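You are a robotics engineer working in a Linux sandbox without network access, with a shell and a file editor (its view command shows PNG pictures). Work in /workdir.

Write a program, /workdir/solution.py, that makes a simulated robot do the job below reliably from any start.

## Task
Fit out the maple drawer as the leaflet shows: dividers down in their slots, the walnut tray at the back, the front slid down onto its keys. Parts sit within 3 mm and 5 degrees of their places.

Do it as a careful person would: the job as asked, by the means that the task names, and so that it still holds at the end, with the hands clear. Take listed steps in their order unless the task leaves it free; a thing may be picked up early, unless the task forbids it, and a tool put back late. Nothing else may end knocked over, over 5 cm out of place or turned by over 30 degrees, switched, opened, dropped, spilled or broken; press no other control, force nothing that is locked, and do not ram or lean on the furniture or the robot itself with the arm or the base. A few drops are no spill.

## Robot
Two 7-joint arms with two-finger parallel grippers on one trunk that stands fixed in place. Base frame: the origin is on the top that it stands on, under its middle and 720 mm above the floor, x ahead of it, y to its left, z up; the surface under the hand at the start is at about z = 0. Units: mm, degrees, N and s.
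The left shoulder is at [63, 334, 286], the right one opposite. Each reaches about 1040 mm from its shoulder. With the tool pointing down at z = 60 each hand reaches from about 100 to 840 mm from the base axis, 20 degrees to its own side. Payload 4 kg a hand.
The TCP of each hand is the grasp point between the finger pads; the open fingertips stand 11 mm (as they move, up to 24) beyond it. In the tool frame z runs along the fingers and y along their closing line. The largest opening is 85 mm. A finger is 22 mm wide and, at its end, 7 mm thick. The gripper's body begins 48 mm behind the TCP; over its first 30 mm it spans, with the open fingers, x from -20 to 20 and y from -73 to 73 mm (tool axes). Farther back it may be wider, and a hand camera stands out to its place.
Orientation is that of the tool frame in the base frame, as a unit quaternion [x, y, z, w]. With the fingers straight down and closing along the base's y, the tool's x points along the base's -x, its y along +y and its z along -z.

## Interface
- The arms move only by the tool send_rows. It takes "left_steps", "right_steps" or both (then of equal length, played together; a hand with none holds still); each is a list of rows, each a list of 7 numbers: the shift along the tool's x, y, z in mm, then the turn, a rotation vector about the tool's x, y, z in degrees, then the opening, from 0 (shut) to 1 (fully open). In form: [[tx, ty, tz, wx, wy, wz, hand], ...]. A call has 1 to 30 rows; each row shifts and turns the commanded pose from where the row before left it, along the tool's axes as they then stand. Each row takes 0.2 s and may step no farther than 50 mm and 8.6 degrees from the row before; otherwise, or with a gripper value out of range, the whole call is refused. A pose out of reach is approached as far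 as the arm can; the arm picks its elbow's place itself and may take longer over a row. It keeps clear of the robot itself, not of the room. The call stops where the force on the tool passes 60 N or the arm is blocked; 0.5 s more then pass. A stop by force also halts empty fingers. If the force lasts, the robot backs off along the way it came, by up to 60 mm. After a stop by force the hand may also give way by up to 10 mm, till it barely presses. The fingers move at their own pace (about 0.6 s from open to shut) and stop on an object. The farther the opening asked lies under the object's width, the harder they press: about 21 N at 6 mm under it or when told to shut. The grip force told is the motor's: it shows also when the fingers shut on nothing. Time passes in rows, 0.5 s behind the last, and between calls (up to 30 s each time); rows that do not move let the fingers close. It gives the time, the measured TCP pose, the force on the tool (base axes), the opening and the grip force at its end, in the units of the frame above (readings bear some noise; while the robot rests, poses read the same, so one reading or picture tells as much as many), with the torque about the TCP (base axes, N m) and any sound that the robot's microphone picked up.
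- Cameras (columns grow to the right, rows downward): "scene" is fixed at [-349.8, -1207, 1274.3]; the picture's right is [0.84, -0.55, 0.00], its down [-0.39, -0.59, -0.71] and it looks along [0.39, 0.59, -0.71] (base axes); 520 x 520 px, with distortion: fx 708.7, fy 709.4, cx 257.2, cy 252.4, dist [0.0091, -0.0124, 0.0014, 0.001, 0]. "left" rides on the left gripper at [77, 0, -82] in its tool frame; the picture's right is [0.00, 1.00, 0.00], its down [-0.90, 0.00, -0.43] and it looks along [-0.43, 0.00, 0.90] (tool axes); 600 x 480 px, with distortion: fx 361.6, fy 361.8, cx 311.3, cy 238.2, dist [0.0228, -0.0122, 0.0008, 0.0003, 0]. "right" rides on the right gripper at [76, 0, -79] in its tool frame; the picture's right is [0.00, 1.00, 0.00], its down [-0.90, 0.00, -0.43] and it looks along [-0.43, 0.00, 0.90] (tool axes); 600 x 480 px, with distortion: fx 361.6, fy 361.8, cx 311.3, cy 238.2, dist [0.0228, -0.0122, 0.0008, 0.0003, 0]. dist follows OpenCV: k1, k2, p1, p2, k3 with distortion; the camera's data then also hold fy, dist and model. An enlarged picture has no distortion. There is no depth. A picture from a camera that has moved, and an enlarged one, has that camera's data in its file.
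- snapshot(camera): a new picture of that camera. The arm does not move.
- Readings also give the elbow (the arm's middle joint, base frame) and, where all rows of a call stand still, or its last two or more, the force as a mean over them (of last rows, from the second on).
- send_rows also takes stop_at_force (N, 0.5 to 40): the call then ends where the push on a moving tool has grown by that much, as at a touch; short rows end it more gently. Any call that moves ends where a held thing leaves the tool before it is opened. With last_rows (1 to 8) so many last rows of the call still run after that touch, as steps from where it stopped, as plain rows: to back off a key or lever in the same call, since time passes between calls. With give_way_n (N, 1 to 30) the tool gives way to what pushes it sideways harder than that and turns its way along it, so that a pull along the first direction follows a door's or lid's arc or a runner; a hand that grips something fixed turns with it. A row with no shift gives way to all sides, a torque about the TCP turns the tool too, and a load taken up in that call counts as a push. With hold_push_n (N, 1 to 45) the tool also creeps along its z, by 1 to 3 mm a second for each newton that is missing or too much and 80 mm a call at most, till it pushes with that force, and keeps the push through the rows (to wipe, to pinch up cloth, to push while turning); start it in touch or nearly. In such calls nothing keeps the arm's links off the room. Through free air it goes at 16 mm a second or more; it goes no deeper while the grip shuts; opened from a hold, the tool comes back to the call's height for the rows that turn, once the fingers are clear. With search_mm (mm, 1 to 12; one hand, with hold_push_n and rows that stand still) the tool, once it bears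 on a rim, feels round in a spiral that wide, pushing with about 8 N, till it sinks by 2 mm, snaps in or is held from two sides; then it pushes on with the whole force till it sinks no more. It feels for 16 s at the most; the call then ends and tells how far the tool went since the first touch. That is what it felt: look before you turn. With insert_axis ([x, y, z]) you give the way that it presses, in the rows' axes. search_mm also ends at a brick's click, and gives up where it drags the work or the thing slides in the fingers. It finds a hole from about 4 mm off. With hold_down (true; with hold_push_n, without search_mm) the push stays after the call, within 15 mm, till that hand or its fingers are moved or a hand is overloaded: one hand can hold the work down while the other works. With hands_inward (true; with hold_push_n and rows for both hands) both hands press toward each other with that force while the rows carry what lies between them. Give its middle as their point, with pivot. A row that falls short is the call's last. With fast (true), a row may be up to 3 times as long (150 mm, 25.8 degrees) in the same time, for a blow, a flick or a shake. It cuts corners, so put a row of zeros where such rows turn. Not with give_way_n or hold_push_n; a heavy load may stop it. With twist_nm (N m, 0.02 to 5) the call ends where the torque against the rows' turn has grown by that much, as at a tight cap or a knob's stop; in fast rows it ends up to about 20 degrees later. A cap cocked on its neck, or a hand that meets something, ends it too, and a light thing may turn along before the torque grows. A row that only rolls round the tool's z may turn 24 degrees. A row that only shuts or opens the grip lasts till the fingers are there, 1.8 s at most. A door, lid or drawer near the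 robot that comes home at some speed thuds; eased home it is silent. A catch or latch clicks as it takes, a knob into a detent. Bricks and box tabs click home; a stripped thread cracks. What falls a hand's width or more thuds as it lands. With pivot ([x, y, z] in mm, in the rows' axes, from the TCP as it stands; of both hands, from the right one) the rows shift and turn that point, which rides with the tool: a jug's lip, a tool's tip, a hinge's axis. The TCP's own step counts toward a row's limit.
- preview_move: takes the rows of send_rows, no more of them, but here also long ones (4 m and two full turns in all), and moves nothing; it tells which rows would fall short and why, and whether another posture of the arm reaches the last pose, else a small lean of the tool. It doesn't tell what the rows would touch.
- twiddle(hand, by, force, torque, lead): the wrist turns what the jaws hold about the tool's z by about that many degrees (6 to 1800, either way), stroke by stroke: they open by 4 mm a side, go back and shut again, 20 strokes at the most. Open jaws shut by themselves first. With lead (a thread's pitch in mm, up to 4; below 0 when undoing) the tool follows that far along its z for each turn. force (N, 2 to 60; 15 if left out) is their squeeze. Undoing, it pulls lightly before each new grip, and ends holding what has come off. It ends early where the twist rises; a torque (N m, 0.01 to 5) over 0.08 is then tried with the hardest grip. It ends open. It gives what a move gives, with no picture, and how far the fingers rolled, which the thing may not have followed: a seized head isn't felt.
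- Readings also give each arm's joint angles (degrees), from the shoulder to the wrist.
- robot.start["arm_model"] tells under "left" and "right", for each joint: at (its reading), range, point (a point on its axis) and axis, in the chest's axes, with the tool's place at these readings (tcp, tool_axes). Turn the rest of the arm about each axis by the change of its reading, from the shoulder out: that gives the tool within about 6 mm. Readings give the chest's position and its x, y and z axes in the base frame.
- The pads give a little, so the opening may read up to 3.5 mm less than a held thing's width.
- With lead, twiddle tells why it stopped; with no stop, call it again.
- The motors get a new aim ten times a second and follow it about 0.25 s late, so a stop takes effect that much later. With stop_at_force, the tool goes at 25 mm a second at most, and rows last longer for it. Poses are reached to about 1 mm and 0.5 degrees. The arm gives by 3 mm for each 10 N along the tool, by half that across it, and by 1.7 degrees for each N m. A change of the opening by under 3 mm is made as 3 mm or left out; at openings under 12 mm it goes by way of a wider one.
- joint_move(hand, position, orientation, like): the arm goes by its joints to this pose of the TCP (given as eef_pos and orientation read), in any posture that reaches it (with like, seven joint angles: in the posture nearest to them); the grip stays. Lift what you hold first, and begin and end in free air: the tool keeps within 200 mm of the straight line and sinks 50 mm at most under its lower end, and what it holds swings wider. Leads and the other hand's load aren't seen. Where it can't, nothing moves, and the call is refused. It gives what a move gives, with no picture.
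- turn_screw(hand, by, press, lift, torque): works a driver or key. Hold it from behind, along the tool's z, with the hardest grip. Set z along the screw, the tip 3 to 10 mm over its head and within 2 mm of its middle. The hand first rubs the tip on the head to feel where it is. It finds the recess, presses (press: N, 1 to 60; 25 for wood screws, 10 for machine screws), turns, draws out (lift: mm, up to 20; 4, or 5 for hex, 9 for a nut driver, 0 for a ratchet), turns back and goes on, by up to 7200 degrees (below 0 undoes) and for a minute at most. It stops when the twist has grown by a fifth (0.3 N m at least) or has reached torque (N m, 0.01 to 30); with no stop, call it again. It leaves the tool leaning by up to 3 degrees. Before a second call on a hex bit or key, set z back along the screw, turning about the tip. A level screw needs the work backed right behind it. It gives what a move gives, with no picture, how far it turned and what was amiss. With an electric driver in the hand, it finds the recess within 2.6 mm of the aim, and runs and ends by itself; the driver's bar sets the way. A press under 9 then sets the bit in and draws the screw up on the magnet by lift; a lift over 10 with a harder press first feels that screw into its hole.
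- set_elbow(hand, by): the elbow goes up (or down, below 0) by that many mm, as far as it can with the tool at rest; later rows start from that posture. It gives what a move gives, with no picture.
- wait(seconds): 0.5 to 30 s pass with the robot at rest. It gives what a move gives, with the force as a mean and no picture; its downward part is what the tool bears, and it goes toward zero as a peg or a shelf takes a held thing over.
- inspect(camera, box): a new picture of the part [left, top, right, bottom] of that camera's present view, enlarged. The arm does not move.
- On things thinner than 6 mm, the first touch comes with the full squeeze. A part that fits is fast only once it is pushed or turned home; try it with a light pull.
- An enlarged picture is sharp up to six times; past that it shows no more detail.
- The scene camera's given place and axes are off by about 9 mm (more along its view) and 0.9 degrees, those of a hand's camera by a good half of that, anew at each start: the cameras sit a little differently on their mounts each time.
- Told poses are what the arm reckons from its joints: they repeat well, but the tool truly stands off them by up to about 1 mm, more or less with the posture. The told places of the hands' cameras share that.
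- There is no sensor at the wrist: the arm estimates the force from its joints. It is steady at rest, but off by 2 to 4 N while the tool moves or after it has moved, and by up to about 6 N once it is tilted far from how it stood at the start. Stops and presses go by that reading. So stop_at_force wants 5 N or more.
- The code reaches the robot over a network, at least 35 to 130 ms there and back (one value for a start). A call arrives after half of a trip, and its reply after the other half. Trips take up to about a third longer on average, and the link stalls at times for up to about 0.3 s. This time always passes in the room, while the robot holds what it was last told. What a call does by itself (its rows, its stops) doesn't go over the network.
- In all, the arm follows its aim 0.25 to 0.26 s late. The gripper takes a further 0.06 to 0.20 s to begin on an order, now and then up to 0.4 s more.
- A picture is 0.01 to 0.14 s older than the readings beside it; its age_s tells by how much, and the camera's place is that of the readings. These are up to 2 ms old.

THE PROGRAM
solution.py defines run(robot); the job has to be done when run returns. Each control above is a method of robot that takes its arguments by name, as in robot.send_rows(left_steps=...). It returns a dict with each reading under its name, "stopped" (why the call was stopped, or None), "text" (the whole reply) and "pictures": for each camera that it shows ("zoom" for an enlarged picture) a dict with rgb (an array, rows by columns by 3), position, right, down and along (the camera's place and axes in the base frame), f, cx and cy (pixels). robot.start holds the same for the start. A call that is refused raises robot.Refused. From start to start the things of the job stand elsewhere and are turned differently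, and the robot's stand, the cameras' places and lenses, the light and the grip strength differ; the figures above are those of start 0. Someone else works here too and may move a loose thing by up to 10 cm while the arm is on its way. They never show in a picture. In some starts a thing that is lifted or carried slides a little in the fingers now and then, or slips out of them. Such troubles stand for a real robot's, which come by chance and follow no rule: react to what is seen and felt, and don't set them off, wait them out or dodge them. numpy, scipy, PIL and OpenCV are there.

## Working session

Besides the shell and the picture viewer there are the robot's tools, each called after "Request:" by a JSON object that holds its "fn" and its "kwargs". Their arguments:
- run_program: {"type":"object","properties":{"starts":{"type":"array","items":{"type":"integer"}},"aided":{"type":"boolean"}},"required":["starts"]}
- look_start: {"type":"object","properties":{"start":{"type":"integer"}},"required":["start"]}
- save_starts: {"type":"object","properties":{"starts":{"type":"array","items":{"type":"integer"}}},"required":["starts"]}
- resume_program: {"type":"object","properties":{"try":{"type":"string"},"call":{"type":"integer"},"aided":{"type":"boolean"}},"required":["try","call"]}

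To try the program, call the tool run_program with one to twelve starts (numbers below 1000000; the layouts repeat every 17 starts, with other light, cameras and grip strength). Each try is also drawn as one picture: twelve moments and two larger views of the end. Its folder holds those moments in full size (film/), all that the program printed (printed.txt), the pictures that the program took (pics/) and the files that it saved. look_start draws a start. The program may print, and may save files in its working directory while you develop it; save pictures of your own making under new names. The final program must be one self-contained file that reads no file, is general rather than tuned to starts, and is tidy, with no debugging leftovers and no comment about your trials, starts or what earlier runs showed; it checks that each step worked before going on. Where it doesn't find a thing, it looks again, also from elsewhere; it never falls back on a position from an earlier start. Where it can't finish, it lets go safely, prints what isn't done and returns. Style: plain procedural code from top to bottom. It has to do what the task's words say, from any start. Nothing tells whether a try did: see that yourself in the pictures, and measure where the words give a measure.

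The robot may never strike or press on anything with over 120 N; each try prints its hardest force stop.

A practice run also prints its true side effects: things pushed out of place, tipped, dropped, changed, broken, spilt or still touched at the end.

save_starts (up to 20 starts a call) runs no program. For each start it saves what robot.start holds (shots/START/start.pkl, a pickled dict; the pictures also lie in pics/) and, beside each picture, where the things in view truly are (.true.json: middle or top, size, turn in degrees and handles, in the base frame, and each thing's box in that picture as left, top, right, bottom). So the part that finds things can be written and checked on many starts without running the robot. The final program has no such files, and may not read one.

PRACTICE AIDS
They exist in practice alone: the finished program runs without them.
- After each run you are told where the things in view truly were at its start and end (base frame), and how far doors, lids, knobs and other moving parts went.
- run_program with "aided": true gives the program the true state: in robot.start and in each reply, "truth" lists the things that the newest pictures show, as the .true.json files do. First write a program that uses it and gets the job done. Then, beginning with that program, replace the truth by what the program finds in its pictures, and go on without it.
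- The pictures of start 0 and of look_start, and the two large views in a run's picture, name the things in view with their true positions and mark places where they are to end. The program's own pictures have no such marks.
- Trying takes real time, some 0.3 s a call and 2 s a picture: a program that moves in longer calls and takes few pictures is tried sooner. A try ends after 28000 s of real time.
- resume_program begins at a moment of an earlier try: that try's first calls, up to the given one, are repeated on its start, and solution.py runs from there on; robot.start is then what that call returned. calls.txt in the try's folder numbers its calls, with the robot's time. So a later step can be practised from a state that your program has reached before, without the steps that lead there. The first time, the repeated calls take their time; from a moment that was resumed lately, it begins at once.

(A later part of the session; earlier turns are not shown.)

Request:
{"fn": "run_program", "kwargs": {"starts": [318,319,320,321,322,306,307,308,309,310,311,312]}}

```text
start 318: the program ran to its end; ended at 1342 s after 539 calls; force stops 0; side effects: none; picture: runs/032_start318/film.png
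truly, at the start (base frame, mm): maple drawer box middle [376.0, 12.0, 43.0], turned -91.0 degrees; long divider middle [355.0, 200.0, 26.0], turned 0.0 degrees; long divider middle [355.0, 290.0, 26.0], turned 0.0 degrees; cross divider middle [355.0, 245.0, 26.0], turned 0.0 degrees; cross divider middle [355.0, 335.0, 26.0], turned 0.0 degrees; side divider middle [240.0, -365.0, 26.0], turned -90.0 degrees; side divider middle [326.0, -365.0, 26.0], turned -90.0 degrees; middle divider middle [283.0, -365.0, 26.0], turned -90.0 degrees; walnut top tray middle [355.0, -217.0, 17.0], turned -3.0 degrees; walnut slat middle [369.0, -365.0, 20.0], turned -90.0 degrees; walnut slat middle [412.0, -365.0, 20.0], turned -90.0 degrees; walnut slat middle [455.0, -365.0, 20.0], turned -90.0 degrees; sage drawer front middle [387.0, 472.0, 53.0], turned 153.0 degrees; drawer leaflet middle [646.0, 81.0, 133.0], turned -88.0 degrees
truly, at the end (base frame, mm): maple drawer box middle [372.0, 4.0, 43.0], turned -91.0 degrees; long divider middle [376.0, 50.0, 28.0], turned -1.0 degrees; long divider middle [374.0, -42.0, 28.0], turned -1.0 degrees; cross divider middle [387.0, 4.0, 28.0], turned -91.0 degrees; side divider middle [333.0, -87.0, 28.0], turned -91.0 degrees; side divider middle [336.0, 97.0, 28.0], turned 89.0 degrees; middle divider middle [305.0, 5.0, 28.0], turned -91.0 degrees; walnut top tray middle [435.0, 4.0, 65.0], turned -91.0 degrees; walnut slat middle [433.0, -62.0, 67.0], turned 179.0 degrees; walnut slat middle [437.0, 70.0, 67.0], turned 179.0 degrees; walnut slat middle [435.0, 4.0, 67.0], turned 179.0 degrees; sage drawer front middle [229.0, 6.0, 53.0], turned -91.0 degrees

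start 319: the program ran to its end; ended at 1317 s after 545 calls; force stops 0; side effects: none; picture: runs/032_start319/film.png
truly, at the start (base frame, mm): maple drawer box middle [386.0, -47.0, 43.0], turned -170.0 degrees; long divider middle [355.0, 150.0, 26.0], turned 0.0 degrees; long divider middle [355.0, 240.0, 26.0], turned 0.0 degrees; cross divider middle [355.0, 195.0, 26.0], turned 0.0 degrees; cross divider middle [355.0, 285.0, 26.0], turned 0.0 degrees; side divider middle [240.0, -415.0, 26.0], turned -90.0 degrees; side divider middle [326.0, -415.0, 26.0], turned -90.0 degrees; middle divider middle [283.0, -415.0, 26.0], turned -90.0 degrees; walnut top tray middle [326.0, -293.0, 17.0], turned -1.0 degrees; walnut slat middle [369.0, -415.0, 20.0], turned -90.0 degrees; walnut slat middle [412.0, -415.0, 20.0], turned -90.0 degrees; walnut slat middle [455.0, -415.0, 20.0], turned -90.0 degrees; sage drawer front middle [548.0, 423.0, 53.0], turned 152.0 degrees; drawer leaflet middle [674.0, -50.0, 133.0], turned -90.0 degrees
truly, at the end (base frame, mm): maple drawer box middle [318.0, -41.0, 43.0], turned -169.0 degrees; long divider middle [364.0, -35.0, 28.0], turned -79.0 degrees; long divider middle [274.0, -52.0, 28.0], turned -79.0 degrees; cross divider middle [321.0, -56.0, 28.0], turned -169.0 degrees; side divider middle [403.0, 12.0, 28.0], turned 11.0 degrees; side divider middle [220.0, -22.0, 28.0], turned -169.0 degrees; middle divider middle [306.0, 25.0, 28.0], turned 11.0 degrees; walnut top tray middle [330.0, -102.0, 65.0], turned 10.0 degrees; walnut slat middle [265.0, -114.0, 67.0], turned -80.0 degrees; walnut slat middle [330.0, -102.0, 67.0], turned -80.0 degrees; walnut slat middle [395.0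, -90.0, 67.0], turned -80.0 degrees; sage drawer front middle [292.0, 99.0, 53.0], turned -169.0 degrees

start 320: the program ran to its end; ended at 854 s after 379 calls; force stops 0; side effects: none; picture: runs/032_start320/film.png
truly, at the start (base frame, mm): maple drawer box middle [230.0, 36.0, 43.0], turned -171.0 degrees; long divider middle [355.0, 250.0, 26.0], turned 0.0 degrees; long divider middle [355.0, 340.0, 26.0], turned 0.0 degrees; cross divider middle [355.0, 295.0, 26.0], turned 0.0 degrees; cross divider middle [355.0, 385.0, 26.0], turned 0.0 degrees; side divider middle [240.0, -315.0, 26.0], turned -90.0 degrees; side divider middle [326.0, -315.0, 26.0], turned -90.0 degrees; middle divider middle [283.0, -315.0, 26.0], turned -90.0 degrees; walnut top tray middle [355.0, -185.0, 17.0], turned 0.0 degrees; walnut slat middle [369.0, -315.0, 20.0], turned -90.0 degrees; walnut slat middle [412.0, -315.0, 20.0], turned -90.0 degrees; walnut slat middle [455.0, -315.0, 20.0], turned -90.0 degrees; sage drawer front middle [383.0, 552.0, 56.0], turned -122.0 degrees; drawer leaflet middle [637.0, 33.0, 133.0], turned -96.0 degrees
truly, at the end (base frame, mm): maple drawer box middle [230.0, 36.0, 43.0], turned -171.0 degrees; long divider middle [276.0, 40.0, 28.0], turned -81.0 degrees; long divider middle [185.0, 26.0, 28.0], turned -81.0 degrees; cross divider middle [233.0, 21.0, 28.0], turned 9.0 degrees; side divider middle [316.0, 87.0, 28.0], turned 9.0 degrees; side divider middle [133.0, 59.0, 28.0], turned -172.0 degrees; middle divider middle [220.0, 103.0, 28.0], turned 9.0 degrees; walnut top tray middle [241.0, -26.0, 65.0], turned 9.0 degrees; walnut slat middle [176.0, -37.0, 67.0], turned -81.0 degrees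; walnut slat middle [241.0, -26.0, 67.0], turned -81.0 degrees; walnut slat middle [306.0, -16.0, 67.0], turned -81.0 degrees; sage drawer front middle [208.0, 177.0, 53.0], turned -171.0 degrees

start 321: the program ran to its end; ended at 975 s after 421 calls; force stops 0; side effects: none; picture: runs/032_start321/film.png
truly, at the start (base frame, mm): maple drawer box middle [408.0, -10.0, 43.0], turned -93.0 degrees; long divider middle [355.0, 200.0, 26.0], turned 0.0 degrees; long divider middle [355.0, 290.0, 26.0], turned 0.0 degrees; cross divider middle [355.0, 245.0, 26.0], turned 0.0 degrees; cross divider middle [355.0, 335.0, 26.0], turned 0.0 degrees; side divider middle [240.0, -365.0, 26.0], turned -90.0 degrees; side divider middle [326.0, -365.0, 26.0], turned -90.0 degrees; middle divider middle [283.0, -365.0, 26.0], turned -90.0 degrees; walnut top tray middle [379.0, -236.0, 17.0], turned 2.0 degrees; walnut slat middle [369.0, -365.0, 20.0], turned -90.0 degrees; walnut slat middle [412.0, -365.0, 20.0], turned -90.0 degrees; walnut slat middle [455.0, -365.0, 20.0], turned -90.0 degrees; sage drawer front middle [422.0, 505.0, 53.0], turned 161.0 degrees; drawer leaflet middle [677.0, -10.0, 133.0], turned -90.0 degrees
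truly, at the end (base frame, mm): maple drawer box middle [408.0, -10.0, 43.0], turned -92.0 degrees; long divider middle [412.0, 36.0, 28.0], turned -2.0 degrees; long divider middle [409.0, -56.0, 28.0], turned -2.0 degrees; cross divider middle [423.0, -11.0, 28.0], turned -92.0 degrees; side divider middle [368.0, -101.0, 28.0], turned -93.0 degrees; side divider middle [374.0, 83.0, 28.0], turned 87.0 degrees; middle divider middle [341.0, -7.0, 28.0], turned -92.0 degrees; walnut top tray middle [471.0, -13.0, 65.0], turned -93.0 degrees; walnut slat middle [469.0, -79.0, 67.0], turned 178.0 degrees; walnut slat middle [472.0, -13.0, 67.0], turned 177.0 degrees; walnut slat middle [475.0, 53.0, 67.0], turned 177.0 degrees; sage drawer front middle [266.0, -5.0, 53.0], turned -92.0 degrees

start 322: the program ran to its end; ended at 967 s after 409 calls; force stops 0; side effects: none; picture: runs/032_start322/film.png
truly, at the start (base frame, mm): maple drawer box middle [365.0, -31.0, 43.0], turned -95.0 degrees; long divider middle [355.0, 150.0, 26.0], turned 0.0 degrees; long divider middle [355.0, 240.0, 26.0], turned 0.0 degrees; cross divider middle [355.0, 195.0, 26.0], turned 0.0 degrees; cross divider middle [355.0, 285.0, 26.0], turned 0.0 degrees; side divider middle [240.0, -415.0, 26.0], turned -90.0 degrees; side divider middle [326.0, -415.0, 26.0], turned -90.0 degrees; middle divider middle [283.0, -415.0, 26.0], turned -90.0 degrees; walnut top tray middle [316.0, -288.0, 17.0], turned -5.0 degrees; walnut slat middle [369.0, -415.0, 20.0], turned -90.0 degrees; walnut slat middle [412.0, -415.0, 20.0], turned -90.0 degrees; walnut slat middle [455.0, -415.0, 20.0], turned -90.0 degrees; sage drawer front middle [355.0, 363.0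, 59.0], turned 180.0 degrees; drawer leaflet middle [652.0, -51.0, 133.0], turned -85.0 degrees
truly, at the end (base frame, mm): maple drawer box middle [365.0, -49.0, 43.0], turned -95.0 degrees; long divider middle [372.0, -3.0, 28.0], turned -5.0 degrees; long divider middle [364.0, -95.0, 28.0], turned -5.0 degrees; cross divider middle [380.0, -50.0, 28.0], turned -95.0 degrees; side divider middle [336.0, 47.0, 28.0], turned 86.0 degrees; side divider middle [321.0, -138.0, 28.0], turned -95.0 degrees; middle divider middle [299.0, -43.0, 28.0], turned 85.0 degrees; walnut top tray middle [428.0, -55.0, 65.0], turned -95.0 degrees; walnut slat middle [424.0, -120.0, 67.0], turned 175.0 degrees; walnut slat middle [429.0, -55.0, 67.0], turned 175.0 degrees; walnut slat middle [434.0, 11.0, 67.0], turned 175.0 degrees; sage drawer front middle [223.0, -37.0, 53.0], turned -95.0 degrees

start 306: the program ran to its end; ended at 1010 s after 413 calls; force stops 0; side effects: none; picture: runs/032_start306/film.png
truly, at the start (base frame, mm): maple drawer box middle [384.0, -163.0, 43.0], turned 172.0 degrees; long divider middle [355.0, 50.0, 26.0], turned 0.0 degrees; long divider middle [355.0, 140.0, 26.0], turned 0.0 degrees; cross divider middle [355.0, 95.0, 26.0], turned 0.0 degrees; cross divider middle [355.0, 185.0, 26.0], turned 0.0 degrees; side divider middle [240.0, -515.0, 26.0], turned -90.0 degrees; side divider middle [326.0, -515.0, 26.0], turned -90.0 degrees; middle divider middle [283.0, -515.0, 26.0], turned -90.0 degrees; walnut top tray middle [303.0, -389.0, 17.0], turned 4.0 degrees; walnut slat middle [369.0, -515.0, 20.0], turned -90.0 degrees; walnut slat middle [412.0, -515.0, 20.0], turned -90.0 degrees; walnut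 slat middle [455.0, -515.0, 20.0], turned -90.0 degrees; sage drawer front middle [355.0, 263.0, 59.0], turned 180.0 degrees; drawer leaflet middle [674.0, -150.0, 133.0], turned -90.0 degrees
truly, at the end (base frame, mm): maple drawer box middle [384.0, -163.0, 43.0], turned 172.0 degrees; long divider middle [429.0, -172.0, 28.0], turned -98.0 degrees; long divider middle [338.0, -160.0, 28.0], turned -98.0 degrees; cross divider middle [382.0, -178.0, 28.0], turned 172.0 degrees; side divider middle [481.0, -139.0, 28.0], turned -8.0 degrees; side divider middle [298.0, -114.0, 28.0], turned 172.0 degrees; middle divider middle [394.0, -96.0, 28.0], turned 172.0 degrees; walnut top tray middle [377.0, -225.0, 65.0], turned 172.0 degrees; walnut slat middle [311.0, -216.0, 67.0], turned -98.0 degrees; walnut slat middle [376.0, -225.0, 67.0], turned -98.0 degrees; walnut slat middle [442.0, -233.0, 67.0], turned -98.0 degrees; sage drawer front middle [404.0, -22.0, 53.0], turned 172.0 degrees

start 307: the program ran to its end; ended at 1042 s after 427 calls; force stops 0; side effects: none; picture: runs/032_start307/film.png
truly, at the start (base frame, mm): maple drawer box middle [375.0, -153.0, 43.0], turned -87.0 degrees; long divider middle [305.0, 50.0, 26.0], turned 0.0 degrees; long divider middle [305.0, 140.0, 26.0], turned 0.0 degrees; cross divider middle [305.0, 95.0, 26.0], turned 0.0 degrees; cross divider middle [305.0, 185.0, 26.0], turned 0.0 degrees; side divider middle [190.0, -515.0, 26.0], turned -90.0 degrees; side divider middle [276.0, -515.0, 26.0], turned -90.0 degrees; middle divider middle [233.0, -515.0, 26.0], turned -90.0 degrees; walnut top tray middle [328.0, -388.0, 17.0], turned 1.0 degrees; walnut slat middle [319.0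, -515.0, 20.0], turned -90.0 degrees; walnut slat middle [362.0, -515.0, 20.0], turned -90.0 degrees; walnut slat middle [405.0, -515.0, 20.0], turned -90.0 degrees; sage drawer front middle [305.0, 264.0, 59.0], turned -180.0 degrees; drawer leaflet middle [624.0, -150.0, 133.0], turned -90.0 degrees
truly, at the end (base frame, mm): maple drawer box middle [377.0, -150.0, 43.0], turned -88.0 degrees; long divider middle [378.0, -104.0, 28.0], turned 2.0 degrees; long divider middle [382.0, -196.0, 28.0], turned 2.0 degrees; cross divider middle [392.0, -149.0, 28.0], turned -88.0 degrees; side divider middle [336.0, -60.0, 28.0], turned 92.0 degrees; side divider middle [345.0, -244.0, 28.0], turned -88.0 degrees; middle divider middle [310.0, -153.0, 28.0], turned -87.0 degrees; walnut top tray middle [440.0, -147.0, 65.0], turned -88.0 degrees; walnut slat middle [444.0, -212.0, 67.0], turned -178.0 degrees; walnut slat middle [441.0, -146.0, 67.0], turned -178.0 degrees; walnut slat middle [438.0, -81.0, 67.0], turned -178.0 degrees; sage drawer front middle [235.0, -155.0, 53.0], turned -88.0 degrees

start 308: the program ran to its end; ended at 879 s after 386 calls; force stops 0; side effects: none; picture: runs/032_start308/film.png
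truly, at the start (base frame, mm): maple drawer box middle [348.0, -35.0, 43.0], turned -95.0 degrees; long divider middle [355.0, 150.0, 26.0], turned 0.0 degrees; long divider middle [355.0, 240.0, 26.0], turned 0.0 degrees; cross divider middle [355.0, 195.0, 26.0], turned 0.0 degrees; cross divider middle [355.0, 285.0, 26.0], turned 0.0 degrees; side divider middle [240.0, -415.0, 26.0], turned -90.0 degrees; side divider middle [326.0, -415.0, 26.0], turned -90.0 degrees; middle divider middle [283.0, -415.0, 26.0], turned -90.0 degrees; walnut top tray middle [320.0, -279.0, 17.0], turned 0.0 degrees; walnut slat middle [369.0, -415.0, 20.0], turned -90.0 degrees; walnut slat middle [412.0, -415.0, 20.0], turned -90.0 degrees; walnut slat middle [455.0, -415.0, 20.0], turned -90.0 degrees; sage drawer front middle [421.0, 451.0, 53.0], turned 1.0 degrees; drawer leaflet middle [641.0, -26.0, 133.0], turned -99.0 degrees
truly, at the end (base frame, mm): maple drawer box middle [343.0, -47.0, 43.0], turned -95.0 degrees; long divider middle [350.0, -1.0, 28.0], turned -5.0 degrees; long divider middle [342.0, -93.0, 28.0], turned -5.0 degrees; cross divider middle [358.0, -48.0, 28.0], turned -95.0 degrees; side divider middle [314.0, 48.0, 28.0], turned 86.0 degrees; side divider middle [299.0, -137.0, 28.0], turned -95.0 degrees; middle divider middle [276.0, -42.0, 28.0], turned 85.0 degrees; walnut top tray middle [406.0, -52.0, 65.0], turned -95.0 degrees; walnut slat middle [401.0, -118.0, 67.0], turned 175.0 degrees; walnut slat middle [407.0, -52.0, 67.0], turned 175.0 degrees; walnut slat middle [412.0, 14.0, 67.0], turned 175.0 degrees; sage drawer front middle [200.0, -36.0, 53.0], turned -95.0 degrees

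start 309: the program ran to its end; ended at 977 s after 419 calls; force stops 0; side effects: none; picture: runs/032_start309/film.png
truly, at the start (base frame, mm): maple drawer box middle [396.0, -42.0, 43.0], turned -94.0 degrees; long divider middle [355.0, 150.0, 26.0], turned 0.0 degrees; long divider middle [355.0, 240.0, 26.0], turned 0.0 degrees; cross divider middle [355.0, 195.0, 26.0], turned 0.0 degrees; cross divider middle [355.0, 285.0, 26.0], turned 0.0 degrees; side divider middle [240.0, -415.0, 26.0], turned -90.0 degrees; side divider middle [326.0, -415.0, 26.0], turned -90.0 degrees; middle divider middle [283.0, -415.0, 26.0], turned -90.0 degrees; walnut top tray middle [374.0, -291.0, 17.0], turned -2.0 degrees; walnut slat middle [369.0, -415.0, 20.0], turned -90.0 degrees; walnut slat middle [412.0, -415.0, 20.0], turned -90.0 degrees; walnut slat middle [455.0, -415.0, 20.0], turned -90.0 degrees; sage drawer front middle [389.0, 447.0, 53.0], turned -165.0 degrees; drawer leaflet middle [661.0, -96.0, 133.0], turned -87.0 degrees
truly, at the end (base frame, mm): maple drawer box middle [394.0, -47.0, 43.0], turned -94.0 degrees; long divider middle [400.0, -1.0, 28.0], turned -4.0 degrees; long divider middle [393.0, -93.0, 28.0], turned -4.0 degrees; cross divider middle [409.0, -48.0, 28.0], turned -94.0 degrees; side divider middle [363.0, 49.0, 28.0], turned 86.0 degrees; side divider middle [350.0, -136.0, 28.0], turned -94.0 degrees; middle divider middle [327.0, -42.0, 28.0], turned 86.0 degrees; walnut top tray middle [457.0, -51.0, 65.0], turned -94.0 degrees; walnut slat middle [453.0, -117.0, 67.0], turned 176.0 degrees; walnut slat middle [458.0, -51.0, 67.0], turned 176.0 degrees; walnut slat middle [463.0, 15.0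, 67.0], turned 176.0 degrees; sage drawer front middle [251.0, -36.0, 53.0], turned -94.0 degrees

start 310: the program ran to its end; ended at 1905 s after 578 calls; force stops 0; side effects: none; picture: runs/032_start310/film.png
truly, at the start (base frame, mm): maple drawer box middle [384.0, -44.0, 43.0], turned 2.0 degrees; long divider middle [355.0, 150.0, 26.0], turned 0.0 degrees; long divider middle [355.0, 240.0, 26.0], turned 0.0 degrees; cross divider middle [355.0, 195.0, 26.0], turned 0.0 degrees; cross divider middle [355.0, 285.0, 26.0], turned 0.0 degrees; side divider middle [240.0, -415.0, 26.0], turned -90.0 degrees; side divider middle [326.0, -415.0, 26.0], turned -90.0 degrees; middle divider middle [283.0, -415.0, 26.0], turned -90.0 degrees; walnut top tray middle [329.0, -248.0, 17.0], turned 0.0 degrees; walnut slat middle [369.0, -415.0, 20.0], turned -90.0 degrees; walnut slat middle [412.0, -415.0, 20.0], turned -90.0 degrees; walnut slat middle [455.0, -415.0, 20.0], turned -90.0 degrees; sage drawer front middle [362.0, 460.0, 53.0], turned 11.0 degrees; drawer leaflet middle [665.0, -7.0, 133.0], turned -88.0 degrees
truly, at the end (base frame, mm): maple drawer box middle [384.0, -45.0, 43.0], turned 2.0 degrees; long divider middle [338.0, -44.0, 28.0], turned 92.0 degrees; long divider middle [430.0, -40.0, 28.0], turned 92.0 degrees; cross divider middle [381.0, 22.0, 28.0], turned -178.0 degrees; cross divider middle [384.0, -30.0, 28.0], turned -178.0 degrees; side divider middle [240.0, -415.0, 26.0], turned -90.0 degrees; side divider middle [326.0, -415.0, 26.0], turned -90.0 degrees; middle divider middle [197.0, -600.0, 8.0], turned -1.0 degrees; walnut top tray middle [201.0, -598.0, 17.0], turned 0.0 degrees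; walnut slat middle [369.0, -415.0, 20.0], turned -90.0 degrees; walnut slat middle [412.0, -415.0, 20.0], turned -90.0 degrees; walnut slat middle [455.0, -415.0, 20.0], turned -90.0 degrees; sage drawer front middle [362.0, 460.0, 53.0], turned 11.0 degrees
Stopped: a middle part does not go into its place. Not fitted: middle, side, side, tray, slat, slat, slat, front

start 311: the program ran to its end; ended at 933 s after 408 calls; force stops 0; side effects: none; picture: runs/032_start311/film.png
truly, at the start (base frame, mm): maple drawer box middle [270.0, -52.0, 43.0], turned 180.0 degrees; long divider middle [355.0, 150.0, 26.0], turned 0.0 degrees; long divider middle [355.0, 240.0, 26.0], turned 0.0 degrees; cross divider middle [355.0, 195.0, 26.0], turned 0.0 degrees; cross divider middle [355.0, 285.0, 26.0], turned 0.0 degrees; side divider middle [240.0, -415.0, 26.0], turned -90.0 degrees; side divider middle [326.0, -415.0, 26.0], turned -90.0 degrees; middle divider middle [283.0, -415.0, 26.0], turned -90.0 degrees; walnut top tray middle [353.0, -285.0, 17.0], turned -2.0 degrees; walnut slat middle [369.0, -415.0, 20.0], turned -90.0 degrees; walnut slat middle [412.0, -415.0, 20.0], turned -90.0 degrees; walnut slat middle [455.0, -415.0, 20.0], turned -90.0 degrees; sage drawer front middle [355.0, 363.0, 59.0], turned 180.0 degrees; drawer leaflet middle [636.0, -103.0, 133.0], turned -94.0 degrees
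truly, at the end (base frame, mm): maple drawer box middle [271.0, -53.0, 43.0], turned 179.0 degrees; long divider middle [317.0, -57.0, 28.0], turned -91.0 degrees; long divider middle [225.0, -56.0, 28.0], turned -91.0 degrees; cross divider middle [271.0, -68.0, 28.0], turned 179.0 degrees; side divider middle [363.0, -18.0, 28.0], turned -1.0 degrees; side divider middle [179.0, -16.0, 28.0], turned 179.0 degrees; middle divider middle [271.0, 14.0, 28.0], turned 0.0 degrees; walnut top tray middle [271.0, -117.0, 65.0], turned 179.0 degrees; walnut slat middle [205.0, -115.0, 67.0], turned -91.0 degrees; walnut slat middle [271.0, -116.0, 67.0], turned -91.0 degrees; walnut slat middle [337.0, -118.0, 67.0], turned -91.0 degrees; sage drawer front middle [272.0, 89.0, 53.0], turned 180.0 degrees

start 312: the program ran to its end; ended at 1004 s after 424 calls; force stops 0; side effects: none; picture: runs/032_start312/film.png
truly, at the start (base frame, mm): maple drawer box middle [375.0, -82.0, 43.0], turned -175.0 degrees; long divider middle [355.0, 100.0, 26.0], turned 0.0 degrees; long divider middle [355.0, 190.0, 26.0], turned 0.0 degrees; cross divider middle [355.0, 145.0, 26.0], turned 0.0 degrees; cross divider middle [355.0, 235.0, 26.0], turned 0.0 degrees; side divider middle [240.0, -465.0, 26.0], turned -90.0 degrees; side divider middle [326.0, -465.0, 26.0], turned -90.0 degrees; middle divider middle [283.0, -465.0, 26.0], turned -90.0 degrees; walnut top tray middle [331.0, -324.0, 17.0], turned 8.0 degrees; walnut slat middle [369.0, -465.0, 20.0], turned -90.0 degrees; walnut slat middle [412.0, -465.0, 20.0], turned -90.0 degrees; walnut slat middle [455.0, -465.0, 20.0], turned -90.0 degrees; sage drawer front middle [349.0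, 375.0, 53.0], turned 6.0 degrees; drawer leaflet middle [662.0, -143.0, 133.0], turned -88.0 degrees
truly, at the end (base frame, mm): maple drawer box middle [376.0, -82.0, 43.0], turned -175.0 degrees; long divider middle [422.0, -80.0, 28.0], turned -85.0 degrees; long divider middle [331.0, -89.0, 28.0], turned -85.0 degrees; cross divider middle [378.0, -97.0, 28.0], turned -174.0 degrees; side divider middle [465.0, -36.0, 28.0], turned 5.0 degrees; side divider middle [281.0, -54.0, 28.0], turned -175.0 degrees; middle divider middle [370.0, -15.0, 28.0], turned -174.0 degrees; walnut top tray middle [383.0, -145.0, 65.0], turned 5.0 degrees; walnut slat middle [317.0, -151.0, 67.0], turned -85.0 degrees; walnut slat middle [383.0, -145.0, 67.0], turned -85.0 degrees; walnut slat middle [448.0, -139.0, 67.0], turned -85.0 degrees; sage drawer front middle [363.0, 60.0, 53.0], turned -174.0 degrees
```

```bash
cd /workdir; md5sum solution.py dev/final_v7.py; ls runs/032_start310 runs/032_start310/pics | head -150; cat runs/032_start310/printed.txt
```

```text
0d7de130d7c4d7f9a01b4a89f91f062b  solution.py
0d7de130d7c4d7f9a01b4a89f91f062b  dev/final_v7.py
runs/032_start310:
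calls.txt
film
film.png
pics
printed.txt
solution.py

runs/032_start310/pics:
000_left.json
000_left.png
000_right.json
000_right.png
000_scene.json
000_scene.png
010_right.json
010_right.png
012_right.json
012_right.png
015_right.json
015_right.png
017_right.json
017_right.png
020_right.json
020_right.png
025_right.json
025_right.png
028_right.json
028_right.png
030_right.json
030_right.png
033_right.json
033_right.png
035_right.json
035_right.png
038_right.json
038_right.png
040_right.json
040_right.png
046_left.json
046_left.png
048_left.json
048_left.png
051_left.json
051_left.png
053_left.json
053_left.png
056_left.json
056_left.png
059_left.json
059_left.png
061_left.json
061_left.png
064_left.json
064_left.png
066_left.json
066_left.png
069_left.json
069_left.png
071_left.json
071_left.png
076_left.json
076_left.png
078_left.json
078_left.png
085_left.json
085_left.png
088_zoom.json
088_zoom.png
090_zoom.json
090_zoom.png
093_left.json
093_left.png
102_left.json
102_left.png
104_left.json
104_left.png
111_right.json
111_right.png
118_right.json
118_right.png
120_zoom.json
120_zoom.png
122_zoom.json
122_zoom.png
125_right.json
125_right.png
134_right.json
134_right.png
136_right.json
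136_right.png
143_right.json
143_right.png
151_right.json
151_right.png
153_zoom.json
153_zoom.png
155_zoom.json
155_zoom.png
158_right.json
158_right.png
168_right.json
168_right.png
170_right.json
170_right.png
173_right.json
173_right.png
184_right.json
184_right.png
187_zoom.json
187_zoom.png
189_zoom.json
189_zoom.png
192_right.json
192_right.png
201_right.json
201_right.png
203_right.json
203_right.png
207_right.json
207_right.png
216_right.json
216_right.png
219_right.json
219_right.png
221_right.json
221_right.png
223_right.json
223_right.png
233_right.json
233_right.png
235_right.json
235_right.png
237_right.json
237_right.png
240_right.json
240_right.png
243_right.json
243_right.png
260_right.json
260_right.png
262_right.json
262_right.png
264_right.json
264_right.png
266_right.json
266_right.png
269_right.json
269_right.png
271_right.json
Stopped: a middle part does not go into its place. Not fitted: middle, side, side, tray, slat, slat, slat, front
```

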